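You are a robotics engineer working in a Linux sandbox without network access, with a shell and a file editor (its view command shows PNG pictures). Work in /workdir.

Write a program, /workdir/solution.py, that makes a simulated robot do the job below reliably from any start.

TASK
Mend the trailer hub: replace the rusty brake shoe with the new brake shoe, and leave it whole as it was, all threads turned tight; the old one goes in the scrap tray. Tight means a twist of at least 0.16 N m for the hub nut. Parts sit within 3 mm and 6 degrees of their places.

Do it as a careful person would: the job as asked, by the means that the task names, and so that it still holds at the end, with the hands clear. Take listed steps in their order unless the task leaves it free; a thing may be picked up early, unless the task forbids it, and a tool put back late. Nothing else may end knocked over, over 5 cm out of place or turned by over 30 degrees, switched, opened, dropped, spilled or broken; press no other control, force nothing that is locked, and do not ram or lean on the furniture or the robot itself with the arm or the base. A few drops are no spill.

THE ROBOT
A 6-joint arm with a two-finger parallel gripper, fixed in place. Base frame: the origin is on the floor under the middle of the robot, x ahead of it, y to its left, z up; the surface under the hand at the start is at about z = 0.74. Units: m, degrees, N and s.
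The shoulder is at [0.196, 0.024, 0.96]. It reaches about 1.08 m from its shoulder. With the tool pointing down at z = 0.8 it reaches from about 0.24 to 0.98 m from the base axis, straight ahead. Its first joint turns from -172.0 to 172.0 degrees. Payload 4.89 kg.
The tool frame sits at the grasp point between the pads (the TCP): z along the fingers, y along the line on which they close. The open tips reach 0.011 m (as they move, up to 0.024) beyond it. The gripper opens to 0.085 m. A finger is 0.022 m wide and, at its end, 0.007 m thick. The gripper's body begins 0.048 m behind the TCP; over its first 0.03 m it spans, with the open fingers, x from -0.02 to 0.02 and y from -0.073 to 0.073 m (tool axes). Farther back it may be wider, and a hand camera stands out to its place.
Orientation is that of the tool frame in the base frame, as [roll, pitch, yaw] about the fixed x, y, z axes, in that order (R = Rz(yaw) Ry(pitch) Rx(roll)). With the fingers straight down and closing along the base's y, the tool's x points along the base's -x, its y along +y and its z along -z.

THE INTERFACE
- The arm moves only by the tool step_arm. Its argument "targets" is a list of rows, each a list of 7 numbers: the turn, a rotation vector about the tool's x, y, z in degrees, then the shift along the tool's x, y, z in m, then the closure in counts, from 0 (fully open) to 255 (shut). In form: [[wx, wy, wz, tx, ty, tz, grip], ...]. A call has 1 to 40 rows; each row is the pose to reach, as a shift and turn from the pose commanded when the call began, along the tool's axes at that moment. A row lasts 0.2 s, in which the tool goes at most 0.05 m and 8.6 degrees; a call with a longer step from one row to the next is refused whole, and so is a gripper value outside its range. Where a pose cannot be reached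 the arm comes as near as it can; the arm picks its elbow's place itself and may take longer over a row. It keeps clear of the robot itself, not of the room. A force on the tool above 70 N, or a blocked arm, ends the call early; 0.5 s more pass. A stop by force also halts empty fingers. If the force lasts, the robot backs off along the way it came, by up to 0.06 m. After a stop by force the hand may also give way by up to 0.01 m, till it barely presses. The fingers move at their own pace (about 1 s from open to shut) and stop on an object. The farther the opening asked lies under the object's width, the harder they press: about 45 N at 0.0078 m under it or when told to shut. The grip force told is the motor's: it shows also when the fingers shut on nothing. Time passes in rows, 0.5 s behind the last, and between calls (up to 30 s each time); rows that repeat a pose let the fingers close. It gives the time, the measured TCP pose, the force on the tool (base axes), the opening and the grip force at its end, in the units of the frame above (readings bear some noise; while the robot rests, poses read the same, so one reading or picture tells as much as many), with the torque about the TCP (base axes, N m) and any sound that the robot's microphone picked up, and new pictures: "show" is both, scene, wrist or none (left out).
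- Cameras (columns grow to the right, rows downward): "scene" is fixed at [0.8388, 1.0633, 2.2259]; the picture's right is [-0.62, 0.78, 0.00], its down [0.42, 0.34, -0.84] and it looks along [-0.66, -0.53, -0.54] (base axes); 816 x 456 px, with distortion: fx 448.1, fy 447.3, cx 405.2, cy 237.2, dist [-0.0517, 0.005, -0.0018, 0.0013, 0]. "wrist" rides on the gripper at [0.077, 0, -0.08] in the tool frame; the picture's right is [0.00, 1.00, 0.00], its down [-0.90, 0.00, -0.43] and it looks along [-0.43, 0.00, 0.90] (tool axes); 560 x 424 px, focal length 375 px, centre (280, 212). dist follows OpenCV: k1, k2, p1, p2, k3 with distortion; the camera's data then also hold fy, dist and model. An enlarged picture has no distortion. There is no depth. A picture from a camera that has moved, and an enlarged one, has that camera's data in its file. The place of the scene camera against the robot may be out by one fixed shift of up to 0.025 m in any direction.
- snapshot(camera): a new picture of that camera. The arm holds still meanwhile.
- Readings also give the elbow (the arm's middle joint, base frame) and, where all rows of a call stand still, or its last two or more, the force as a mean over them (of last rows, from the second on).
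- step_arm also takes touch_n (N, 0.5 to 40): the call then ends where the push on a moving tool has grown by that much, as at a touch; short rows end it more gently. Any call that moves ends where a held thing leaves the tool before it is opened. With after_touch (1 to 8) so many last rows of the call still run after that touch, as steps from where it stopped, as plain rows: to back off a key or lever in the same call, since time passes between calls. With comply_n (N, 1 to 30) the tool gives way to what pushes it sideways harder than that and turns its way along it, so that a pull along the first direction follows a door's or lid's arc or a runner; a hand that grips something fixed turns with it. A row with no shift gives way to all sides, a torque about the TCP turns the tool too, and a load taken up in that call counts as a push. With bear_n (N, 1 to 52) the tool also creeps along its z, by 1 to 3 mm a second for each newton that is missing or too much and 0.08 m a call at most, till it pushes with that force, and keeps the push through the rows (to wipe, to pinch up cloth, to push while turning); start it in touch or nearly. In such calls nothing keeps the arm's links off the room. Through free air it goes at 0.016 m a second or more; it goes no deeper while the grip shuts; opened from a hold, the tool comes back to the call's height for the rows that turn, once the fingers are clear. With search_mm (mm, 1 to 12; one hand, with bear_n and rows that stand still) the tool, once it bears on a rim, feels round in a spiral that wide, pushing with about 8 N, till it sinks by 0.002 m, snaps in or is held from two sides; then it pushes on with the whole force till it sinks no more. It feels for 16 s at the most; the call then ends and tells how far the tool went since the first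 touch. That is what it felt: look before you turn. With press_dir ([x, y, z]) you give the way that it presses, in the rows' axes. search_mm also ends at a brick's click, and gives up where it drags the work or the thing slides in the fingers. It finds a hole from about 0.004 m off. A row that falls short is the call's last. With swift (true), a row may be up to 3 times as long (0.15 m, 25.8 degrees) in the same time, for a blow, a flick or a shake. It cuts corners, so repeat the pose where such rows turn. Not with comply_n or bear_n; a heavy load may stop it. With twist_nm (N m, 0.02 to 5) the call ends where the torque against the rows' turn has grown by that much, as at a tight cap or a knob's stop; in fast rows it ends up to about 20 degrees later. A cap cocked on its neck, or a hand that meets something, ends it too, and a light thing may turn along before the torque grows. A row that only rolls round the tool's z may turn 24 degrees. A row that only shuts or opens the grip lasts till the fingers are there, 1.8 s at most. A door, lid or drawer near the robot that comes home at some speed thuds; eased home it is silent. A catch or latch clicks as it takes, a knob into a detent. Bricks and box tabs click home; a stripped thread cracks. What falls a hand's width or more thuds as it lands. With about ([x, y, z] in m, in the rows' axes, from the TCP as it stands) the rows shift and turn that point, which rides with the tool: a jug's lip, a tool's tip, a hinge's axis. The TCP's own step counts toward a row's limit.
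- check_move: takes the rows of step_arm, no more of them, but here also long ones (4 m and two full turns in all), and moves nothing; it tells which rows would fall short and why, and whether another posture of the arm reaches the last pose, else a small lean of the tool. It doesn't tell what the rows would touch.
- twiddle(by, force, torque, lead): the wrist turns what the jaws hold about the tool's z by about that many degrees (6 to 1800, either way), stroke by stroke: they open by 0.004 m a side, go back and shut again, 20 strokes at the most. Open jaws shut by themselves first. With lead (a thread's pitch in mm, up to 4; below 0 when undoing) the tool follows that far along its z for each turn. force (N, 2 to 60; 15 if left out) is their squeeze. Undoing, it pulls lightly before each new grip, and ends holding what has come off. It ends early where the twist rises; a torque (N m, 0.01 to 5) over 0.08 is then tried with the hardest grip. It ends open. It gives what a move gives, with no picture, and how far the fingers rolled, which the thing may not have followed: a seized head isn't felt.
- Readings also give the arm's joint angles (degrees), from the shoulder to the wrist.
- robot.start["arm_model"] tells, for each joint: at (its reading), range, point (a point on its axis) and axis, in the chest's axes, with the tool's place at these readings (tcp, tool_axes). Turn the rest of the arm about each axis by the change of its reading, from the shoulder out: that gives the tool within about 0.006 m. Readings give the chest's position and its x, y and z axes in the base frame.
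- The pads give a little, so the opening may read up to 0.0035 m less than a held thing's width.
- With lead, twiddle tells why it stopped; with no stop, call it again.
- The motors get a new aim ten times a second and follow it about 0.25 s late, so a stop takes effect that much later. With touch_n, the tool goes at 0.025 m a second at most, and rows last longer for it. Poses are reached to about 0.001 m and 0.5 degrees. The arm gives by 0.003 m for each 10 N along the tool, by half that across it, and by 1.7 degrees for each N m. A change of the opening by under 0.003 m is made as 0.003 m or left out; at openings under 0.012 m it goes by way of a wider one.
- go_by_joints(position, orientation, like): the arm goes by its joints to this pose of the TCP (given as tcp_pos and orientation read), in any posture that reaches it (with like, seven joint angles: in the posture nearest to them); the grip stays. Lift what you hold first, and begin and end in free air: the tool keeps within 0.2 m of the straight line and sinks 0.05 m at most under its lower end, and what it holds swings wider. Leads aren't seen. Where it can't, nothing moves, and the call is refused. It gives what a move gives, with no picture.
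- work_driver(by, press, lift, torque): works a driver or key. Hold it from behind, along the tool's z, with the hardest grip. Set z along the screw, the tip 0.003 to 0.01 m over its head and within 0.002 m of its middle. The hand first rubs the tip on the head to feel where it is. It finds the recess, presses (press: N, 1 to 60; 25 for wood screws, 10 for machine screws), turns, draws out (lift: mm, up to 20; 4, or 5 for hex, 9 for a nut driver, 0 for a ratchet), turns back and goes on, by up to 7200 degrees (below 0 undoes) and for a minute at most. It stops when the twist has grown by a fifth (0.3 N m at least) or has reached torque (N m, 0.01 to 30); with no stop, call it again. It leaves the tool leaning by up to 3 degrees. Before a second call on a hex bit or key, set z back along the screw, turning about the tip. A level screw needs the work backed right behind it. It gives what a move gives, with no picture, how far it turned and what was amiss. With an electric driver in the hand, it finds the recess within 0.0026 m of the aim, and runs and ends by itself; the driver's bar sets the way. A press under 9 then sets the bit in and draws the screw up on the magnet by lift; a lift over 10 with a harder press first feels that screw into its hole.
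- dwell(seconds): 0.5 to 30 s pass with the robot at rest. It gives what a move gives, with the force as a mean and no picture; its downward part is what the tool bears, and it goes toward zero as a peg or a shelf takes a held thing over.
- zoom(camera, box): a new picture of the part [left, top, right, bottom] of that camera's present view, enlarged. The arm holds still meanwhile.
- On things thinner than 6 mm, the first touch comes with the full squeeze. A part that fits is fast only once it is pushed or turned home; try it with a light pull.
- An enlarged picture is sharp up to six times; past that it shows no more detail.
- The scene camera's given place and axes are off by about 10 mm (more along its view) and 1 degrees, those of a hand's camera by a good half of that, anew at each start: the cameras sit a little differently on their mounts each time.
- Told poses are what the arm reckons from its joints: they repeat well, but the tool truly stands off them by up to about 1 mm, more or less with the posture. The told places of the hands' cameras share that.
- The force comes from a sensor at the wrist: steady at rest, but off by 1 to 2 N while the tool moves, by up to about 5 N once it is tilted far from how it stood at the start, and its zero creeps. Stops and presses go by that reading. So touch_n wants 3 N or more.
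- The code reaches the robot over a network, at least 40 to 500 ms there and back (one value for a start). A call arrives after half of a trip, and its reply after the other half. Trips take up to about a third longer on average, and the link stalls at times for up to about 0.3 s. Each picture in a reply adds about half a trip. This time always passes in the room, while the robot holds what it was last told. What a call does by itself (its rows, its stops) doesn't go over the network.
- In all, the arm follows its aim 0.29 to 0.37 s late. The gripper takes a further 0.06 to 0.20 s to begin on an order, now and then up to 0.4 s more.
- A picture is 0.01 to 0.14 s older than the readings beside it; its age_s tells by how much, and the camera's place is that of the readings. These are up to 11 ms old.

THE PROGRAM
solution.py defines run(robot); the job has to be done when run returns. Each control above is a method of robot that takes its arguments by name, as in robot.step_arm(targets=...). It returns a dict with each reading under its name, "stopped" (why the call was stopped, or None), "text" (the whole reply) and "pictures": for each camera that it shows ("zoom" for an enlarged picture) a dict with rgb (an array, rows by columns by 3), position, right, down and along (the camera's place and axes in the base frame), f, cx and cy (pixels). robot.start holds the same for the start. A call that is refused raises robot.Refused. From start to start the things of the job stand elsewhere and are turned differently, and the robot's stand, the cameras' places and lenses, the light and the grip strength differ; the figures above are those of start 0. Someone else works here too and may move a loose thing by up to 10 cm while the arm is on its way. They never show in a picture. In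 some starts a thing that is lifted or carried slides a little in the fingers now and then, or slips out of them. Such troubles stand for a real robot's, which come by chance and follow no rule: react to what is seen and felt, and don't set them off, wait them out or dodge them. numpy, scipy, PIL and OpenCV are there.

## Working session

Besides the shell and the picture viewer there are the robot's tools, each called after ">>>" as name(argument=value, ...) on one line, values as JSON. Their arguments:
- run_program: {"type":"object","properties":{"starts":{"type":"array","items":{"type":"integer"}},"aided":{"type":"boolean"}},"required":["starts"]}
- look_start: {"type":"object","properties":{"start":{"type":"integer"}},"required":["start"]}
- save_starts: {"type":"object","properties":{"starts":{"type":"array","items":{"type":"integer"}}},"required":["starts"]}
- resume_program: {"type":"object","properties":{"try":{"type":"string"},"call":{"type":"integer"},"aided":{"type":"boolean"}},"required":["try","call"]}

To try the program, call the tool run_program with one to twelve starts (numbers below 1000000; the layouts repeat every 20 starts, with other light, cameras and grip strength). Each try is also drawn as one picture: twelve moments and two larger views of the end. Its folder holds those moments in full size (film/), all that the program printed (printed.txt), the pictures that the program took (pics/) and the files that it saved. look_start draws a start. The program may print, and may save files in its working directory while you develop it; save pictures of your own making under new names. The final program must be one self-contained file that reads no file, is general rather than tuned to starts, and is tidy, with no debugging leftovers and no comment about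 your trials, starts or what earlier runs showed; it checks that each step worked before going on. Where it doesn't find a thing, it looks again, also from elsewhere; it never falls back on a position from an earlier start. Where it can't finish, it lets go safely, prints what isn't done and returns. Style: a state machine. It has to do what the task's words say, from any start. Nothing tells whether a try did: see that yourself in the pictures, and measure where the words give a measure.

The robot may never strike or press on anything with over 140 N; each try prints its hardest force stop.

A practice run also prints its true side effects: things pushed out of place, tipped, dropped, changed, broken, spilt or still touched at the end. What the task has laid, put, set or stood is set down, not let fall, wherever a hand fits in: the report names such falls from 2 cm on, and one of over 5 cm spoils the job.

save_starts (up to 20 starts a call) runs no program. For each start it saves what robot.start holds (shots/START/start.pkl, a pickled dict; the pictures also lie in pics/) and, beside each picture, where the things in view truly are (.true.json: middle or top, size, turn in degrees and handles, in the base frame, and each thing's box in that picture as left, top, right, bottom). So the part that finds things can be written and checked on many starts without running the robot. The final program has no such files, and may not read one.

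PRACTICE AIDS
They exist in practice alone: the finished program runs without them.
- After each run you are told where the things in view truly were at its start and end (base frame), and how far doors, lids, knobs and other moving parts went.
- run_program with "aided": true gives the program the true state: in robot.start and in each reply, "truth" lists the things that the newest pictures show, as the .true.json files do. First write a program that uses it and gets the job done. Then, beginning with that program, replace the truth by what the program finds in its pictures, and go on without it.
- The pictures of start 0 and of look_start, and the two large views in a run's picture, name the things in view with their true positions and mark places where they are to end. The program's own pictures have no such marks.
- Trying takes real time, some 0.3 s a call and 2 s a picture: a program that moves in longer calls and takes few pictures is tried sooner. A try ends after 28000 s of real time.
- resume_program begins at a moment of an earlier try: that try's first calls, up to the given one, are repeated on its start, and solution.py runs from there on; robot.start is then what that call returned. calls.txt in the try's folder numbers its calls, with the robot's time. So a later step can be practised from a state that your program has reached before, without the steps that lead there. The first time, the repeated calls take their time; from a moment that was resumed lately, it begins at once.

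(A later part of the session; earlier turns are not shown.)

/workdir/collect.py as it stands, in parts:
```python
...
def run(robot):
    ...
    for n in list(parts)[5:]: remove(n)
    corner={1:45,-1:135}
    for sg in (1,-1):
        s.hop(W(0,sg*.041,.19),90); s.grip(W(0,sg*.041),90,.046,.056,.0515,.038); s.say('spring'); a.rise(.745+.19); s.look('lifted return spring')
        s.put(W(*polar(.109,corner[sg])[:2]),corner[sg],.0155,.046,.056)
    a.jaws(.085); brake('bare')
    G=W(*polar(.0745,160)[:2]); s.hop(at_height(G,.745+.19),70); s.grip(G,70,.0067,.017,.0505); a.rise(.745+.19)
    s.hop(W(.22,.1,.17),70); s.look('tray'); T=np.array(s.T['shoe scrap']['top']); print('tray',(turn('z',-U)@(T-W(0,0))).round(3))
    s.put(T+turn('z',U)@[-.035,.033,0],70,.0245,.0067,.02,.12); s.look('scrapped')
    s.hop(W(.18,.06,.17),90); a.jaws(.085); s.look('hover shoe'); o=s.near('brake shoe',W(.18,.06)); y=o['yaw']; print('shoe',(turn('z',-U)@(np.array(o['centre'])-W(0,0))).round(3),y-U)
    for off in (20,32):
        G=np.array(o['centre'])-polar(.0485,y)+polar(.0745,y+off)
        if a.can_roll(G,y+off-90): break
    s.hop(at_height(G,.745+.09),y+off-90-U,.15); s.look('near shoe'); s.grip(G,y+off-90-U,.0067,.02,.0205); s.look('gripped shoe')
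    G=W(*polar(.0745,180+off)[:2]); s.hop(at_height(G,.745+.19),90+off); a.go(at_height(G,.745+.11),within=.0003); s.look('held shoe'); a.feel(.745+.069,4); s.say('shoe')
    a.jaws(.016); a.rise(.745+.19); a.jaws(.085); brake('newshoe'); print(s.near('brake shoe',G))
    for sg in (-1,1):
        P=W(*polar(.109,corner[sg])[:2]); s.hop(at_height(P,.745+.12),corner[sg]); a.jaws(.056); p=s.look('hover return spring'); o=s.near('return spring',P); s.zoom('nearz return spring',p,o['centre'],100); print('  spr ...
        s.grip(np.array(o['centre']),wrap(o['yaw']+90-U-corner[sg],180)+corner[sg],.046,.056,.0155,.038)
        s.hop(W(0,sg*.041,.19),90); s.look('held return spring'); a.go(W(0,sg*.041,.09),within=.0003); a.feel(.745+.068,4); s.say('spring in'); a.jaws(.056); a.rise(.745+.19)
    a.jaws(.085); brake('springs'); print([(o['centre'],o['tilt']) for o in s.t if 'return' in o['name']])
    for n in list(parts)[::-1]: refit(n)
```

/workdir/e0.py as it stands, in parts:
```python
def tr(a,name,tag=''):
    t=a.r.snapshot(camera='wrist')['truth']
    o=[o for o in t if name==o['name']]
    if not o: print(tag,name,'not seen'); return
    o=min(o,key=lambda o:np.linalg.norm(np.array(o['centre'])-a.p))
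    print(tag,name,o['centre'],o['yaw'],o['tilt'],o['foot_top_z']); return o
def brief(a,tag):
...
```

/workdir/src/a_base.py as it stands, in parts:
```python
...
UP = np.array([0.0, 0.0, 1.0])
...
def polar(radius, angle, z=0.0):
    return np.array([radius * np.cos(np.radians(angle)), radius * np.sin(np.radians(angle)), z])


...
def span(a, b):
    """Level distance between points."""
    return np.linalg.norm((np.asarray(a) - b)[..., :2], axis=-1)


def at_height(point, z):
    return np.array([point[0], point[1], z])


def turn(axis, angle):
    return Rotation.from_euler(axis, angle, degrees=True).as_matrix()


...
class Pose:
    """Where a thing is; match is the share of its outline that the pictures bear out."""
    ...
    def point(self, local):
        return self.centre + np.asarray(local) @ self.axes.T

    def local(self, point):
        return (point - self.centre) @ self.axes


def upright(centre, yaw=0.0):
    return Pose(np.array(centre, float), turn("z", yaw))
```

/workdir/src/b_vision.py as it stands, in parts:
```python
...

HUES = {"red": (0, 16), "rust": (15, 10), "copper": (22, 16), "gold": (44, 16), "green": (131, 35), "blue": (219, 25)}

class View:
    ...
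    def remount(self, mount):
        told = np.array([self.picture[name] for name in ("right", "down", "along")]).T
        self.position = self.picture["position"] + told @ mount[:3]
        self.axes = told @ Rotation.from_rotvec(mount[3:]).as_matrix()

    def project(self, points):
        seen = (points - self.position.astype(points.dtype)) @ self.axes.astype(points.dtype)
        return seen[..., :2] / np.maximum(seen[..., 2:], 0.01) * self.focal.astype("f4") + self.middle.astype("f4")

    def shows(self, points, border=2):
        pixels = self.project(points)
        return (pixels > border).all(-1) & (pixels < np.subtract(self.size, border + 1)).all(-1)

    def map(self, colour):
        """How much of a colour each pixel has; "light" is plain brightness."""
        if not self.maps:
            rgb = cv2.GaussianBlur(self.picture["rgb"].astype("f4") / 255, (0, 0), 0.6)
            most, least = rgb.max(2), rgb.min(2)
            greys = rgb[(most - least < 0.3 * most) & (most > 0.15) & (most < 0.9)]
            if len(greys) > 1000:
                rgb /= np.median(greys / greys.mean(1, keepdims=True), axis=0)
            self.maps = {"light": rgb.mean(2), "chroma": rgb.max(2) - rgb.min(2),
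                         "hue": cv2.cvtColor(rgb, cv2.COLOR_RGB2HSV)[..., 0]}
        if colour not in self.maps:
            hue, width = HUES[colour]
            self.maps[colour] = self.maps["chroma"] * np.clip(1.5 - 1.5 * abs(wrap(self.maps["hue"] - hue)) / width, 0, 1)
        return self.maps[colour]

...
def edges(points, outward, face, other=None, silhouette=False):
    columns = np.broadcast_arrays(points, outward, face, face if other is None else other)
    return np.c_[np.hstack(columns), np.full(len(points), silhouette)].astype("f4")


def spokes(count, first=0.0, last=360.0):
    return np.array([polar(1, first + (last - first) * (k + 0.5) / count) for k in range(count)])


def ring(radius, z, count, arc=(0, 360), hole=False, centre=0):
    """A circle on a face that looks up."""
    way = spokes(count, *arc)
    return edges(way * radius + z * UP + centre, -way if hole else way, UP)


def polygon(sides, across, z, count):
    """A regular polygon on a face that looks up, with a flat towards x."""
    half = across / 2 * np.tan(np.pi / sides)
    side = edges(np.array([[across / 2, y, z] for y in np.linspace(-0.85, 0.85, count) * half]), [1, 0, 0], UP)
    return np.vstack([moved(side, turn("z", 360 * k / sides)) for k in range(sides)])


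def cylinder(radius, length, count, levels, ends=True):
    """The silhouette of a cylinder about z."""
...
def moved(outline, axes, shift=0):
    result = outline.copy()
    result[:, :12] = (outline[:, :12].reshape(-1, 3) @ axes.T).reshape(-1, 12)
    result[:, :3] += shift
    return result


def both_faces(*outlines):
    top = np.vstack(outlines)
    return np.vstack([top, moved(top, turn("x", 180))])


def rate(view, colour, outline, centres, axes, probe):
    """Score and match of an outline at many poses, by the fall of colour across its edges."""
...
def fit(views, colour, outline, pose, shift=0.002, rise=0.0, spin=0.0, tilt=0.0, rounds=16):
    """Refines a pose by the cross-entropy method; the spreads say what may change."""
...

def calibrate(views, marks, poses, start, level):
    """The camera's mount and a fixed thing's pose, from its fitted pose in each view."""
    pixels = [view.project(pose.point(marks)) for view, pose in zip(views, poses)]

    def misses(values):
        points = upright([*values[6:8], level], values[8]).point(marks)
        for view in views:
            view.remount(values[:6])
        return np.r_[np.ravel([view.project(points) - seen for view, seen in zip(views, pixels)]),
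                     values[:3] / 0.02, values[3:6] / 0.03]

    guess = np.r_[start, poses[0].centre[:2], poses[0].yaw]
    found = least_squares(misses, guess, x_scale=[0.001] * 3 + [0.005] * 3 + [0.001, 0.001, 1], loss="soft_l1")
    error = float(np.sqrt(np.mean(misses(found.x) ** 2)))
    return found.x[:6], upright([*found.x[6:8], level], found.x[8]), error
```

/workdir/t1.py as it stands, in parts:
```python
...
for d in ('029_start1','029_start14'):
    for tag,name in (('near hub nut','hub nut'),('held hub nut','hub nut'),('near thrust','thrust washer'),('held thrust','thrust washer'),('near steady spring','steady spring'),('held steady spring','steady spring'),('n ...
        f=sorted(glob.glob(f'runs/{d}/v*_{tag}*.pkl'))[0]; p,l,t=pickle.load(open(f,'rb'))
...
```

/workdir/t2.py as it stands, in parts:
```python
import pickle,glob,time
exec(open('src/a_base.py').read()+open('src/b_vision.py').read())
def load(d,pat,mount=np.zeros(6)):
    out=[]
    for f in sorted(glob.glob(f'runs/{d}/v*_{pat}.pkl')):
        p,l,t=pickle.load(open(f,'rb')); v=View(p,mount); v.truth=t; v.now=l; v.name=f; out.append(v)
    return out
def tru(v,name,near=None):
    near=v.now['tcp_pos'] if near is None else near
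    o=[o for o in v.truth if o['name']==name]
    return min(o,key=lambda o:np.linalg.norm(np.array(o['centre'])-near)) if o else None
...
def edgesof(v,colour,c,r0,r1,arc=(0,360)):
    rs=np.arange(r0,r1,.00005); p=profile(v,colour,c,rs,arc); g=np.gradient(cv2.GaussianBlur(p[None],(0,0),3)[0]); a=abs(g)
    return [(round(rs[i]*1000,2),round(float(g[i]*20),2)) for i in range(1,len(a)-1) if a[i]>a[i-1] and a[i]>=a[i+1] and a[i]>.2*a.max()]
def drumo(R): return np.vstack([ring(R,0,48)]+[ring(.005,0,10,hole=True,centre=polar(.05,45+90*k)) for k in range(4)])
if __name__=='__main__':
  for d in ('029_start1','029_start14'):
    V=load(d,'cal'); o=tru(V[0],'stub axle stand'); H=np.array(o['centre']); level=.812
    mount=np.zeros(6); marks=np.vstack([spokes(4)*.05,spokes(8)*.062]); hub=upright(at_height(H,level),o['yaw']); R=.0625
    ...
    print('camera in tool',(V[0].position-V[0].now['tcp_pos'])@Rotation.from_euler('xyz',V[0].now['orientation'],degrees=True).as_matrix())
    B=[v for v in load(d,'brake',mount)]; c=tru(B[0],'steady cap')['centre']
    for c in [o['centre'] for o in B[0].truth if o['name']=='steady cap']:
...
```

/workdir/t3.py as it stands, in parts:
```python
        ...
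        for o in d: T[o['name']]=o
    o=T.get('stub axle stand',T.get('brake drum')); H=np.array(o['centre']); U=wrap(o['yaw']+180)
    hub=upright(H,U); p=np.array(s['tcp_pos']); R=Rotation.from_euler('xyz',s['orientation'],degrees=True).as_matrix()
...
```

View /workdir/m.png

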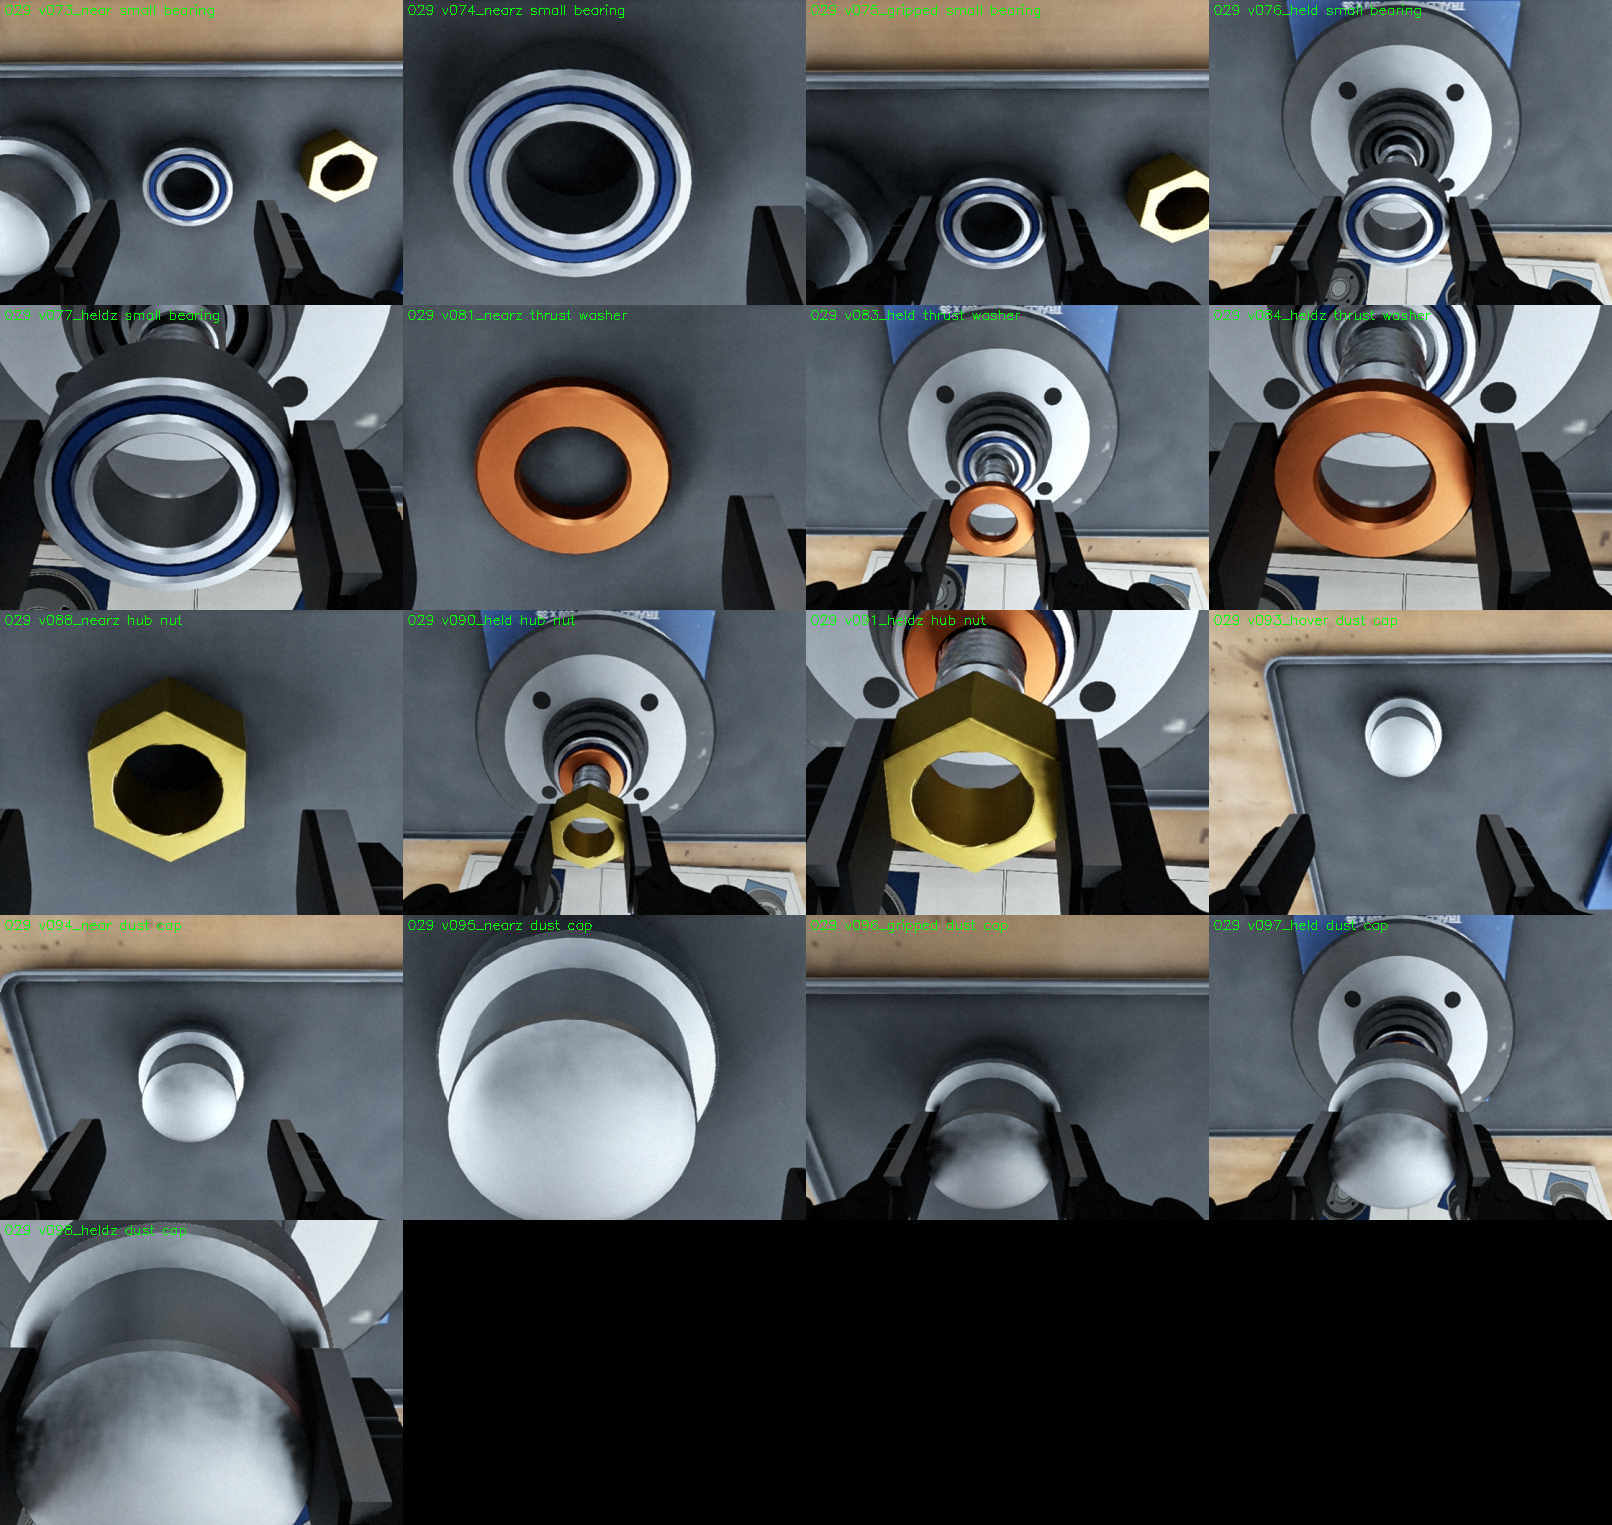

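```bash
cd /workdir && cat > t4.py <<'E'
from t2 import *
def drumo(R=.063,r=.0056): return np.vstack([ring(R,0,48)]+[ring(r,0,10,hole=True,centre=polar(.05,45+90*k)) for k in range(4)])
HOLES=spokes(4)*.05
def calib(V,hub,level,free=False):
    S=[]
    for v in V:
        p=fit([v],'light',drumo(),hub,shift=.006,rise=.008,spin=1,rounds=24)
        for h in HOLES:
            q=fit([v],'light',ring(.0056,0,24,hole=True),upright(p.point(h)),shift=.0005)
            if q.match>.95: S.append((v,h,v.project(q.centre)))
    def misses(x):
        for v in V: v.remount(x[:6])
        P=upright([*x[6:8],level],x[8]); return np.ravel([v.project(P.point(h*(x[9] if free else 1)))-s for v,h,s in S])
    r=least_squares(misses,np.r_[np.zeros(6),hub.centre[:2],hub.yaw,1],x_scale=[.001]*3+[.005]*3+[.001,.001,1,.01],loss='soft_l1',f_scale=.3); e=misses(r.x)
    return r.x,len(S),np.sqrt(np.mean(e**2))
M={}
for d in ('029_start1','029_start14'):
  for free in (True,False):
    V=load(d,'cal'); o=tru(V[0],'stub axle stand'); H=np.array(o['centre']); level=.829
    x,n,e=calib(V,upright(at_height(H,level),o['yaw']),level,free); mount=x[:6]
    print(n,round(e,2),(mount[:3]*1000).round(1),np.degrees(mount[3:]).round(2),((x[6:8]-H[:2])*1000).round(1),x[8:])
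    M[d]=(mount,np.r_[x[6:8],level],x[8])
    B=load(d,'brake',mount)+load(d,'seat steady cap',mount)
    green=np.vstack([cylinder(.008,.01,24,2),ring(.0028,.005,8,hole=True)])
    for c in [o['centre'] for o in B[0].truth if o['name']=='steady cap']:
        W=[b for b in B if span(b.position,c)<.11]
        q=fit(W,'green',green,upright(c),shift=.001,rise=.003,rounds=30); print('  green',len(W),((q.centre-c)*1000).round(1),q.match,span(q.centre,x[6:9]))
    for name,col,out,ht in (('thrust washer','copper',np.vstack([ring(.0187,.003,32),ring(.0107,.003,24,hole=True)]),.006),('steady cap','green',green,.01),('hub nut','gold',np.vstack([polygon(6,.03,.008,6),ring(.0103,.008,24,hole=True)]),.016),('small bearing','blue',np.vstack([ring(.0203,.0075,32),ring(.0168,.0075,32,hole=True)]),.015)):
        W=load(d,'hover '+name,mount)[-1:]+load(d,'near '+name,mount)[-1:]; o=tru(W[-1],name)
        q=fit(W,col,out,upright(o['centre'],o['yaw']),shift=.001,rise=.003,spin=3,rounds=30); print('  ',name,((q.centre-o['centre'])*1000).round(1),'h',round(q.centre[2]-.745-ht/2,4),q.match,end=' ')
        Z=load(d,'nearz '+name,mount)[-1]; print([(float(a),b) for a,b in edgesof(Z,col,q.centre+UP*ht/2,.001,.025)])
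pickle.dump(M,open('mounts.pkl','wb'))
E
python t4.py
```

```text
22 0.17 [6.9 0.7 3.7] [ 0.23 -0.31  0.04] [ 0.2 -0.2] [-135.05467518    0.99944871]
  green 2 [ 0.8 -0.6  2.4] 1.0 0.060211363950412114
  green 3 [ 0.7 -0.5  1. ] 0.8981481481481483 0.0600368364139673
   thrust washer [ 0.3 -0.4  1.3] h 0.0013 1.0 [(10.5, 0.77), (18.85, -0.81)]
   steady cap [0.4 0.2 0.7] h 0.0007 1.0 [(2.7, 0.24), (8.1, -0.61)]
   hub nut [-0.1 -0.6  1.1] h 0.0011 1.0 [(10.45, 0.75), (15.4, -0.69), (16.35, -0.27)]
   small bearing [ 0.7 -1.3 -1.1] h -0.0016 1.0 [(16.85, 0.23), (17.35, 0.24), (18.25, 0.1), (19.85, -0.35)]
22 0.17 [6.9 0.7 3.6] [ 0.23 -0.31  0.03] [ 0.2 -0.2] [-135.0544415    1.       ]
  green 2 [ 0.8 -0.6  2.4] 1.0 0.0602350526275437
  green 3 [ 0.6 -0.5  1.1] 0.8981481481481483 0.06007368762046865
   thrust washer [ 0.3 -0.4  1.3] h 0.0013 1.0 [(10.5, 0.78), (18.85, -0.81)]
   steady cap [0.4 0.3 0.6] h 0.0006 1.0 [(2.7, 0.25), (8.1, -0.61)]
   hub nut [-0.1 -0.6  1.2] h 0.0012 1.0 [(10.45, 0.75), (15.4, -0.68), (16.35, -0.27)]
   small bearing [ 0.6 -1.3 -1. ] h -0.0015 1.0 [(16.8, 0.23), (17.35, 0.24), (18.25, 0.1), (19.85, -0.35)]
22 0.35 [-4.9 -5.9  7.8] [-0.01  0.27 -0.3 ] [-0.8 -0.7] [-134.88285594    0.99729975]
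  green 2 [-0.3 -1.2  2.7] 0.9722222222222222 0.060101847559239835
  green 3 [ 0.1 -0.9  1.6] 0.8611111111111112 0.05954380724573079
   thrust washer [-1.5 -0.1  2.3] h 0.0023 0.8482142857142858 [(10.55, 0.44), (11.55, -0.13), (17.35, 0.12), (18.55, -0.59)]
   steady cap [-0.2  0.3  0.7] h 0.0007 1.0 [(2.7, 0.22), (8.05, -0.61)]
   hub nut [-1.  -0.3  1.8] h 0.0018 1.0 [(10.3, 0.54), (14.75, -0.35), (16.2, -0.29)]
   small bearing [ 0.8 -1.7 -0.7] h -0.0012 1.0 [(16.8, 0.32), (19.7, -0.38), (20.1, -0.27)]
22 0.35 [-4.9 -5.9  7.3] [-0.02  0.28 -0.3 ] [-0.9 -0.7] [-134.88625643    1.        ]
  green 2 [-0.2 -1.1  2.9] 0.9861111111111112 0.06022918639352892
  green 3 [ 0.  -1.   1.8] 0.8518518518518517 0.05968858909103705
   thrust washer [-1.6 -0.   2.7] h 0.0027 0.8392857142857143 [(10.55, 0.42), (17.4, 0.13), (18.55, -0.61)]
   steady cap [-0.3  0.2  1.1] h 0.0011 1.0 [(2.7, 0.21), (8.05, -0.62)]
   hub nut [-1.1 -0.2  2.3] h 0.0023 1.0 [(10.3, 0.54), (14.75, -0.35), (16.2, -0.29)]
   small bearing [ 0.6 -1.6 -0.1] h -0.0006 1.0 [(16.85, 0.33), (19.7, -0.39)]
```

```bash
cd /workdir && sed -i 's/level=.829/level=.8275/; s/for free in (True,False)/for free in (False,)/' t4.py && python t4.py >/dev/null && cat > t5.py <<'E'
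from t2 import *
M=pickle.load(open('mounts.pkl','rb'))
def ortho(v,pose,z,x0,x1,y0,y1,res=.0002):
    X,Y=np.meshgrid(np.arange(x0,x1,res),np.arange(y1,y0,-res)); P=pose.point(np.dstack([X,Y,X*0+z]))
    im=cv2.remap(v.picture['rgb'][:,:,::-1].copy(),v.project(P).astype('f4'),None,cv2.INTER_CUBIC)
    im=(255*(im/255)**.7).astype('u1')
    for k in np.arange(np.ceil(x0*100),x1*100): cv2.line(im,(int((k/100-x0)/res),0),(int((k/100-x0)/res),12),(0,255,0)); cv2.putText(im,'%d'%k,(int((k/100-x0)/res),24),0,.4,(0,255,0))
    for k in np.arange(np.ceil(y0*100),y1*100): cv2.line(im,(0,int((y1-k/100)/res)),(12,int((y1-k/100)/res)),(0,255,0)); cv2.putText(im,'%d'%k,(14,int((y1-k/100)/res)),0,.4,(0,255,0))
    return im
if __name__=='__main__':
    d='029_start1'; m,c,y=M[d]; hub=upright(at_height(c,.745),y+180)
    B=load(d,'bare',m); N=load(d,'newshoe',m); H=load(d,'held shoe',m)[0]
    dz=H.now['tcp_pos'][2]-.745-.0505-.0240
    ims=[ortho(B[1],hub,.063,-.09,-.01,-.085,.085),ortho(B[1],hub,.048,-.09,-.01,-.085,.085),ortho(N[1],hub,.063,-.09,-.01,-.085,.085),ortho(H,hub,.0465+dz,-.09,-.01,-.085,.085)]
    cv2.imwrite('m.png',np.hstack(ims))
    print([(float(a),b) for a,b in edgesof(N[1],'light',hub.point([0,0,.063]),.068,.085,(130+hub.yaw,230+hub.yaw))])
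    print([(float(a),b) for a,b in edgesof(B[1],'rust',hub.point([0,0,.048]),.04,.06,(130+hub.yaw,230+hub.yaw))])
E
python t5.py
```

```text
[(70.8, 0.21), (73.65, 0.54), (77.95, -0.26)]
[(50.15, 0.18)]
```

View /workdir/m.png

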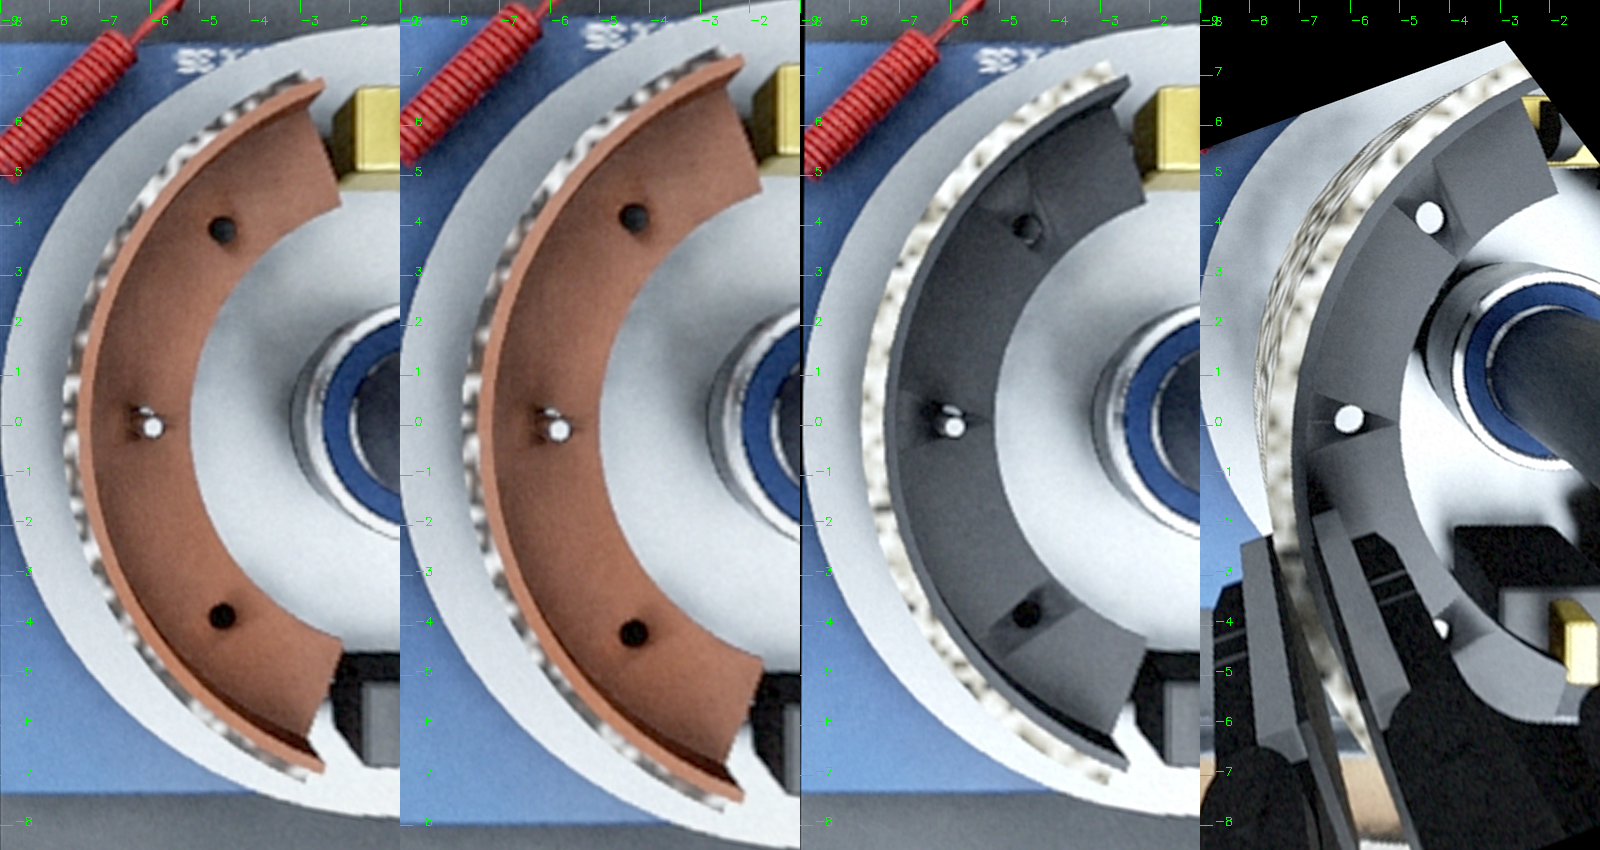

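```bash
cd /workdir && cat > t6.py <<'E'
from t5 import *
def along_x(o,shift=0): return moved(o,turn('y',90),shift)
def spring(r=.0055,L=.046,wz=-.004,hx=.0433,tip=-.0155,w=.0012):
    P=[along_x(cylinder(r,L,16,8))]
    for s in (-1,1):
        P+=[along_x(cylinder(w,hx-L/2-.002,12,4,False),[s*(hx+L/2)/2,0,wz]),moved(cylinder(w,wz-tip,12,4),np.eye(3),[s*hx,0,(wz+tip)/2])]
    return np.vstack(P)
def cap(rt=.0247,zt=.02,rs=.0315,zs=-.004,ri=.025):
    w=spokes(24); return np.vstack([ring(rt,zt,40),edges(w*rs+zs*UP,w,UP,w),edges(w*ri+zs*UP,-w,UP,w)])
def draw(v,o,p,sc=2):
    im=cv2.resize(v.picture['rgb'][:,:,::-1],None,fx=sc,fy=sc,interpolation=cv2.INTER_CUBIC); ray=p.local(v.position)-o[:,:3]
    a,b=(ray*o[:,6:9]).sum(1)>0,(ray*o[:,9:12]).sum(1)>0; live=np.where(o[:,12]>0,a^b,a&b)
    for q in (v.project(p.point(o[live,:3]))+.5)*sc-.5: cv2.circle(im,(int(q[0]*16),int(q[1]*16)),20,(0,255,0),-1,16,4)
    return im
def tune(sets,col,make,x0,names,steps):
    x=np.array(x0,float)
    def total(x): 
        o=make(**dict(zip(names,x))); return np.mean([fit(V,col,o,p,shift=.0007,rise=r,spin=s,tilt=t,rounds=14).score for V,p,r,s,t in sets])
    best=total(x)
    for sc in (1,1,.5,.5,.25):
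        for k in range(len(x)):
            for s in (1,-1):
                while True:
                    y=x.copy(); y[k]+=s*steps[k]*sc; t=total(y)
                    if t<=best+.0005: break
                    x,best=y,t
    print(dict(zip(names,x.round(4).tolist())),best); return dict(zip(names,x))
if __name__=='__main__':
    S=[];C=[]
    for d in M:
        m=M[d][0]
        for v in load(d,'hover dust cap',m)[-1:]:
            W=[v]+load(d,'near dust cap',m)[-1:]; o=tru(W[-1],'dust cap'); p=fit(W,'light',cap(),upright(at_height(o['centre'],.745+.0235)),shift=.002); C.append((W,p,0,0,0))
        W=load(d,'cal',m)[1:6]; p=upright(at_height(M[d][1],.745+.101+.0235)); C.append((W,p,0,0,0))
        for v in load(d,'held return spring',m):
            o=tru(v,'return spring'); p=fit([v],'red',spring(),upright(np.array(o['centre'])+[0,0,.005],o['yaw']),shift=.001,rise=.001,spin=1,tilt=2); S.append(([v],p,.001,.5,1.5))
        for v,z in zip(load(d,'hover return spring',m),load(d,'nearz return spring',m)):
            o=tru(v,'return spring'); p=fit([z],'red',spring(),upright(at_height(o['centre'],.745+.0175),o['yaw']),shift=.001,spin=1); S.append(([z],p,0,.5,0))
    a=tune(C,'light',cap,[.0247,.02,.0315,-.004,.025],['rt','zt','rs','zs','ri'],[.0004,.001,.0004,.001,.0004])
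    b=tune(S,'red',spring,[.0055,.046,-.004,.0433,-.0155,.0012],['r','L','wz','hx','tip','w'],[.0002,.0005,.0005,.0004,.0005,.0002])
    ims=[draw(V[-1],cap(**a),fit(V,'light',cap(**a),p,shift=.001),1.4) for V,p,*_ in C[:2]]+[draw(V[0],spring(**b),fit(V,'red',spring(**b),p,shift=.001,rise=r,spin=s,tilt=t),1.4) for V,p,r,s,t in (S[0],S[2])]
    cv2.imwrite('m.png',np.vstack([np.hstack(ims[:2]),np.hstack(ims[2:])]))
E
time python t6.py
```

```text
{'rt': 0.0237, 'zt': 0.023, 'rs': 0.0311, 'zs': -0.0015, 'ri': 0.0246} 0.48009064933279677
{'r': 0.005, 'L': 0.0435, 'wz': -0.0045, 'hx': 0.0433, 'tip': -0.015, 'w': 0.001} 0.38803099502216687
real	0m23.813s
user	0m23.557s
sys	0m0.250s
```

View /workdir/m.png

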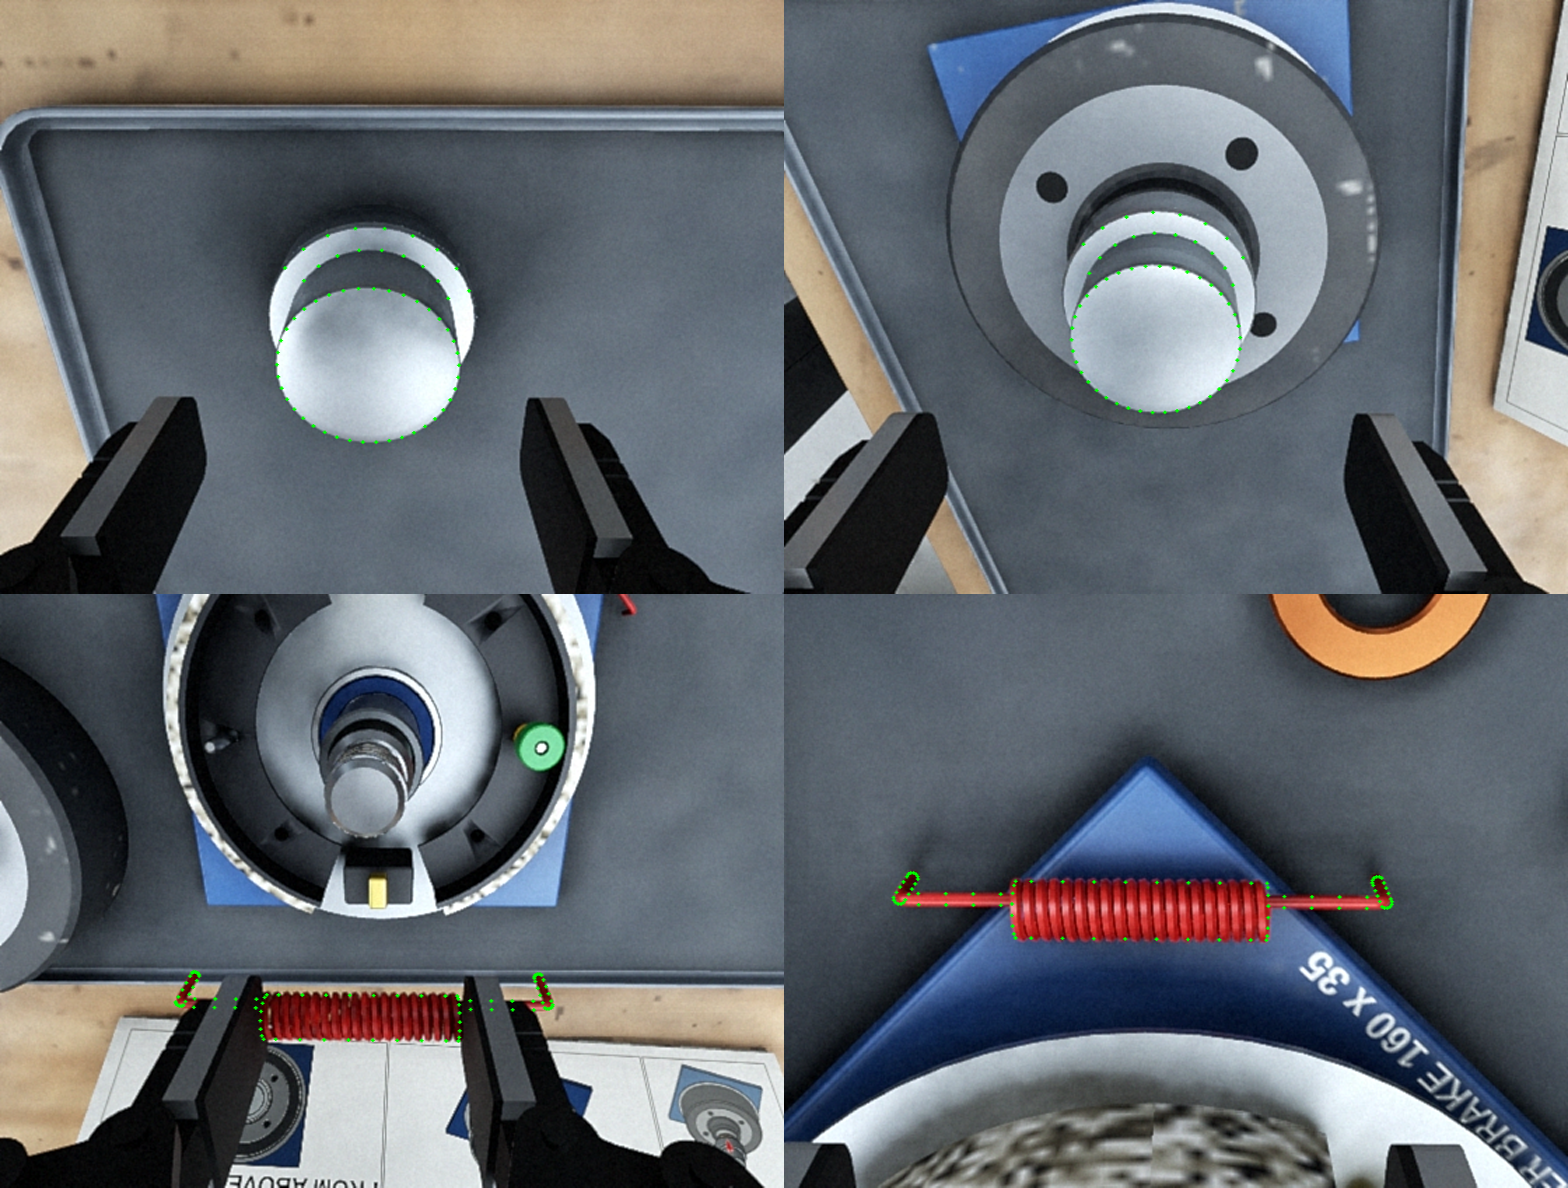

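```bash
cd /workdir && python - <<'E'
s=open('src/b_vision.py').read()
s=s[:s.index('def calibrate(')]
s=s.replace('''    def shows(self''','''    def rays(self, pixels):
        """The lines of sight through pixels, scaled to a fall of one metre."""
        rays = np.c_[(pixels - self.middle) / self.focal, np.ones(len(pixels))] @ self.axes.T
        return rays / np.maximum(-rays[:, 2:], 1e-3)

    def shows(self''')
s+='''def search(view, part, levels, possible):
    """The likeliest poses of a part in a picture, at rest on one of the levels."""
    scale = view.focal[0] * -view.axes[2, 2] / (view.position[2] - levels[0])
    amount, stride = view.map(part.colour), max(1, round(part.grain * scale))
    blobs = np.subtract(*(cv2.GaussianBlur(amount, (0, 0), k * part.blob * scale) for k in (1, 2.5)))[::stride, ::stride]
    rests = [(turn("z", yaw) @ axes, height) for axes, height, yaws in part.rests for yaw in yaws]
    order = np.argsort(-blobs, axis=None)[:60000 // len(rests)]
    rays = view.rays(np.column_stack(np.unravel_index(order, blobs.shape)[::-1]) * stride)
    guesses = []
    for level in levels:
        for axes, height in rests:
            anchor = axes @ part.anchor
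            centres = view.position + rays * (view.position[2] - level - height - anchor[2]) - anchor
            centres = centres[possible(centres, level)][:30000]
            if len(centres):
                scores = rate(view, part.colour, part.outline, centres, axes, 0.7 * part.grain)[0]
                for _ in range(2):
                    best = scores.argmax()
                    guesses.append(Pose(centres[best], axes, score=scores[best]))
                    scores[span(centres, centres[best]) < 0.015] = -1
    chosen = []
    for guess in sorted(guesses, key=lambda pose: -pose.score):
        if len(chosen) < 8 and sum(span(guess.centre, other.centre) < 0.015 for other in chosen) < 4:
            chosen.append(guess)
    poses = [fit([view], part.colour, part.outline, guess, part.grain, 0.002, 4, 4) for guess in chosen]
    return sorted(poses, key=lambda pose: -pose.score)


def calibrate(sightings, guess):
    """The camera's mount and a fixed thing's pose, from (view, point on the thing, pixel)."""
    def misses(values):
        pose = upright([*values[6:8], guess.centre[2]], values[8])
        for view in {view for view, _, _ in sightings}:
            view.remount(values[:6])
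        return np.r_[np.ravel([view.project(pose.point(point)) - pixel for view, point, pixel in sightings]),
                     values[:3] / 0.05, values[3:6] / 0.05]

    found = least_squares(misses, np.r_[np.zeros(6), guess.centre[:2], guess.yaw], loss="soft_l1", f_scale=0.3,
                          x_scale=[0.001] * 3 + [0.005] * 3 + [0.001, 0.001, 1]).x
    return found[:6], upright([*found[6:8], guess.centre[2]], found[8]), float(np.sqrt(np.mean(misses(found) ** 2)))
'''
s=s.replace('''HUES = {"red": (0, 16), "rust": (15, 10), "copper": (22, 16), "gold": (44, 16), "green": (131, 35), "blue": (219, 25)}''',
'''HUES = {"red": (0, 16), "rust": (15, 10), "copper": (22, 16), "gold": (47, 18), "green": (131, 35), "blue": (219, 25)}''')
s=s.replace('''        if colour not in self.maps:
''','''        if colour == "brass":
            return self.map("gold") + self.map("light")
        if colour not in self.maps:
''')
open('src/b_vision.py','w').write(s)
E
cat > src/c_parts.py <<'E'


# ---------------------------------------------------------------- parts

BOLT_HOLES = spokes(4) * 0.05
LEVEL = np.eye(3)
ON_SIDE = turn("y", 90)


def drum_outline():
    return np.vstack([ring(0.063, 0, 48)] + [ring(0.0056, 0, 8, hole=True, centre=hole) for hole in BOLT_HOLES])


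def dust_cap_outline():
    way = spokes(24)
    return np.vstack([ring(0.0237, 0.023, 40), edges(way * 0.0311 - 0.0015 * UP, way, UP, way),
                      edges(way * 0.0246 - 0.0015 * UP, -way, UP, way)])


def return_spring_outline():
    pieces = [moved(cylinder(0.005, 0.0435, 12, 8), ON_SIDE)]
    for side in (-1, 1):
        pieces.append(moved(cylinder(0.001, 0.018, 8, 4, ends=False), ON_SIDE, [side * 0.0325, 0, -0.0045]))
        pieces.append(moved(cylinder(0.001, 0.0105, 8, 4, ends=False), LEVEL, [side * 0.0433, 0, -0.0098]))
        pieces.append(edges(np.array([[side * 0.0433, 0, -0.015]] * 2), -UP, [0, 1, 0], [0, -1, 0], True))
    return np.vstack(pieces)


def shoe_ends(radii, angle, z):
    return np.vstack([edges(np.array([polar(radius, side * angle, z) for radius in radii]),
                            polar(1, side * (angle + 90)), UP) for side in (-1, 1)])


def new_shoe_outline():
    way = spokes(30, -67, 67)
    return both_faces(ring(0.0737, 0.0165, 40, (-67, 67), hole=True), shoe_ends(np.linspace(0.0745, 0.0772, 4), 67.5, 0.0165),
                      edges(way * 0.078 + 0.0165 * UP, way, UP, -way))


def rusty_shoe_outline():
    return both_faces(ring(0.0737, 0.0165, 30, (-70, 70)), ring(0.05, 0.0015, 24, (-70, 70), hole=True),
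                      shoe_ends(np.linspace(0.052, 0.068, 5), 70, 0.0015))
E
cat > t7.py <<'E'
import sys
from t6 import *
exec(open('src/c_parts.py').read())
from types import SimpleNamespace as NS
Z=np.zeros(3); R=lambda a,b:np.arange(0,a,b)
PARTS={
'dust cap':NS(colour='light',outline=dust_cap_outline(),grain=.003,blob=.02,anchor=UP*.023,rests=[(LEVEL,.0235,[0])]),
'hub nut':NS(colour='brass',outline=both_faces(polygon(6,.03,.008,6),ring(.0104,.008,24,hole=True)),grain=.002,blob=.012,anchor=UP*.008,rests=[(LEVEL,.008,R(60,12))]),
'thrust washer':NS(colour='copper',outline=both_faces(ring(.0187,.003,32),ring(.0106,.003,24,hole=True)),grain=.002,blob=.014,anchor=Z,rests=[(LEVEL,.003,[0])]),
'small bearing':NS(colour='blue',outline=both_faces(ring(.02,.0065,32),ring(.017,.0065,32,hole=True)),grain=.0015,blob=.014,anchor=UP*.0065,rests=[(LEVEL,.0075,[0])]),
'brake drum':NS(colour='light',outline=drum_outline(),grain=.004,blob=.04,anchor=Z,rests=[(LEVEL,.0505,R(90,10))]),
'steady cap':NS(colour='green',outline=np.vstack([cylinder(.008,.01,24,2),both_faces(ring(.0027,.005,6,hole=True))]),grain=.002,blob=.005,anchor=Z,rests=[(LEVEL,.005,[0]),(ON_SIDE,.008,R(180,22.5))]),
'steady spring':NS(colour='gold',outline=cylinder(.006,.013,24,3),grain=.0015,blob=.005,anchor=Z,rests=[(LEVEL,.0065,[0]),(ON_SIDE,.0063,R(180,22.5))]),
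'return spring':NS(colour='red',outline=return_spring_outline(),grain=.002,blob=.006,anchor=Z,rests=[(turn('x',r),.0055,R(360 if r else 180,5)) for r in (0,60,110)]),
'brake shoe':NS(colour='light',outline=new_shoe_outline(),grain=.002,blob=.002,anchor=np.array([.076,0,.0165]),rests=[(LEVEL,.0165,R(360,4))]),
'rusty brake shoe':NS(colour='rust',outline=rusty_shoe_outline(),grain=.003,blob=.01,anchor=np.array([.061,0,.0015]),rests=[(LEVEL,.0165,R(360,5))]),
}
if __name__=='__main__':
  d=sys.argv[1]; m,c,y=M[d]; hub=upright(at_height(c,.745),y+180)
  def possible(C,level):
    L=hub.local(C); return (abs(L[:,0])<.46)&(abs(L[:,1]-.02)<.21)&((level<.75)|(span(C,hub.centre)<.13))
  V=load(d,'*',m); V=[v for v in V if v.truth]
  for name in sys.argv[2:]:
    part=PARTS[name]; out=[]; t=time.time(); n=0
    for v in V[::4]+[v for v in V if name.replace('brake ','').replace('rusty shoe','scrapped') in v.name and ('hover' in v.name or 'near' in v.name or 'scrapped' in v.name)]:
        P=search(v,part,[.745,.757,.775,.793],possible); n+=1
        if not P: continue
        p=P[0]; cc=p.point([.0476,0,0]) if 'shoe' in name else p.centre
        o=tru(v,name,cc); hit=o is not None and span(o['centre'],cc)<.012
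        vis=[o for o in v.truth if o['name']==name and o['foot_top_z'][0]<.76 and v.shows(np.array(o['centre']),40)]
        out.append((hit,bool(vis),round(float(p.score),2),round(float(p.match),2),v.name.split('/')[-1][1:4],round(p.tilt)))
    print(name,'%.1fs'%((time.time()-t)/n)); print('  hits',[o[2:] for o in sorted(out,key=lambda o:o[2]) if o[0]][:9]); print('  false',[o[2:] for o in sorted(out,key=lambda o:-o[2]) if not o[0]][:5]); print('  missed',[o[2:] for o in out if o[1] and not o[0]])
E
export OMP_NUM_THREADS=1 OPENBLAS_NUM_THREADS=1; (python t7.py 029_start1 'dust cap' 'hub nut' 'thrust washer' 'small bearing' 'brake drum' > o1.txt 2>&1 &  python t7.py 029_start1 'steady cap' 'steady spring' 'return spring' 'brake shoe' 'rusty brake shoe' > o2.txt 2>&1; wait); cat o1.txt o2.txt
```

```text
dust cap 0.4s
  hits [(0.24, 0.51, '004', 5), (0.34, 0.86, '096', 0), (0.45, 0.95, '000', 2), (0.54, 0.9, '095', 0), (0.59, 0.98, '093', 0), (0.59, 1.0, '094', 0), (0.61, 1.0, '072', 0)]
  false [(0.43, 0.83, '016', 11), (0.41, 0.66, '032', 1), (0.36, 0.66, '076', 25), (0.29, 0.67, '040', 12), (0.28, 0.56, '024', 8)]
  missed []
hub nut 0.6s
  hits [(0.76, 1.0, '088', 0), (0.76, 1.0, '088', 0), (0.83, 1.0, '087', 0), (0.84, 0.95, '080', 1), (0.85, 1.0, '072', 0), (0.9, 1.0, '086', 1)]
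  false [(0.53, 1.0, '032', 0), (0.48, 0.75, '024', 31), (0.45, 0.73, '064', 30), (0.39, 0.63, '040', 28), (0.35, 0.57, '056', 26)]
  missed [(0.53, 1.0, '032', 0)]
thrust washer 0.4s
  hits [(0.38, 0.57, '040', 0), (0.45, 1.0, '081', 1), (0.53, 1.0, '080', 2), (0.53, 1.0, '080', 2), (0.54, 1.0, '052', 10), (0.58, 1.0, '079', 1), (0.59, 1.0, '032', 2), (0.63, 1.0, '064', 1), (0.64, 0.98, '024', 3)]
  false [(0.16, 0.45, '008', 13), (0.16, 0.5, '028', 18), (0.14, 0.34, '072', 4), (0.14, 0.46, '092', 7), (0.13, 0.38, '012', 22)]
  missed [(0.14, 0.34, '072', 4)]
small bearing 0.5s
  hits [(0.21, 0.59, '016', 56), (0.27, 0.92, '074', 1), (0.34, 0.91, '032', 1), (0.43, 1.0, '073', 1), (0.48, 1.0, '072', 0), (0.48, 1.0, '072', 0)]
  false [(0.23, 0.66, '024', 5), (0.22, 0.66, '064', 1), (0.2, 0.64, '028', 2), (0.18, 0.56, '040', 3), (0.17, 0.48, '044', 8)]
  missed []
brake drum 1.0s
  hits [(0.09, 0.16, '067', 1), (0.17, 0.35, '084', 2), (0.31, 0.59, '068', 0), (0.32, 0.49, '008', 2), (0.33, 0.53, '032', 1), (0.49, 0.96, '004', 0), (0.49, 0.99, '066', 0), (0.5, 0.94, '016', 0), (0.52, 1.0, '065', 0)]
  false [(0.33, 0.62, '024', 3), (0.29, 0.62, '028', 0), (0.29, 0.56, '064', 1), (0.24, 0.49, '040', 5), (0.23, 0.5, '076', 6)]
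  missed []
steady cap 0.8s
  hits [(0.35, 0.94, '060', 1), (0.35, 0.94, '060', 1), (0.36, 1.0, '059', 3), (0.38, 1.0, '028', 10), (0.38, 1.0, '058', 3), (0.41, 1.0, '048', 7), (0.41, 1.0, '052', 4), (0.42, 1.0, '044', 7), (0.44, 1.0, '064', 3)]
  false [(0.02, 0.0, '000', 100), (0.02, 0.0, '008', 104), (0.02, 0.0, '012', 93), (0.02, 0.0, '036', 81), (0.02, 0.0, '072', 18)]
  missed []
steady spring 0.8s
  hits [(0.54, 1.0, '053', 6), (0.57, 1.0, '052', 7), (0.57, 1.0, '051', 4), (0.57, 1.0, '052', 7), (0.66, 1.0, '032', 7), (0.67, 1.0, '040', 9)]
  false [(0.49, 1.0, '024', 115), (0.47, 1.0, '064', 116), (0.44, 1.0, '028', 82), (0.44, 1.0, '048', 80), (0.42, 1.0, '044', 76)]
  missed []
return spring 1.5s
  hits [(0.22, 0.45, '036', 13), (0.36, 0.64, '032', 10), (0.37, 0.88, '056', 9), (0.39, 0.84, '040', 24), (0.4, 0.88, '043', 4), (0.41, 0.92, '024', 8), (0.42, 0.86, '046', 4), (0.44, 0.94, '064', 3), (0.45, 0.94, '045', 5)]
  false [(0.27, 0.7, '044', 59), (0.23, 0.67, '028', 59), (0.14, 0.59, '000', 19), (0.06, 0.22, '012', 3), (0.06, 0.22, '016', 54)]
  missed []
brake shoe 0.9s
  hits [(0.49, 0.82, '048', 3), (0.52, 0.88, '064', 3), (0.53, 0.93, '032', 7), (0.54, 0.9, '035', 5), (0.56, 0.84, '000', 3), (0.57, 0.99, '040', 2), (0.64, 0.98, '036', 2), (0.64, 0.98, '036', 2)]
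  false [(0.46, 0.82, '044', 16), (0.42, 0.88, '024', 10), (0.42, 0.79, '076', 19), (0.39, 0.85, '008', 7), (0.39, 0.81, '028', 17)]
  missed []
rusty brake shoe 0.7s
  hits [(0.34, 0.77, '028', 3), (0.39, 0.91, '032', 6), (0.44, 0.89, '034', 2), (0.47, 0.91, '024', 2)]
  false [(0.23, 0.64, '016', 13), (0.17, 0.33, '036', 1), (0.14, 0.31, '092', 34), (0.13, 0.42, '084', 15), (0.12, 0.31, '080', 37)]
  missed []
```

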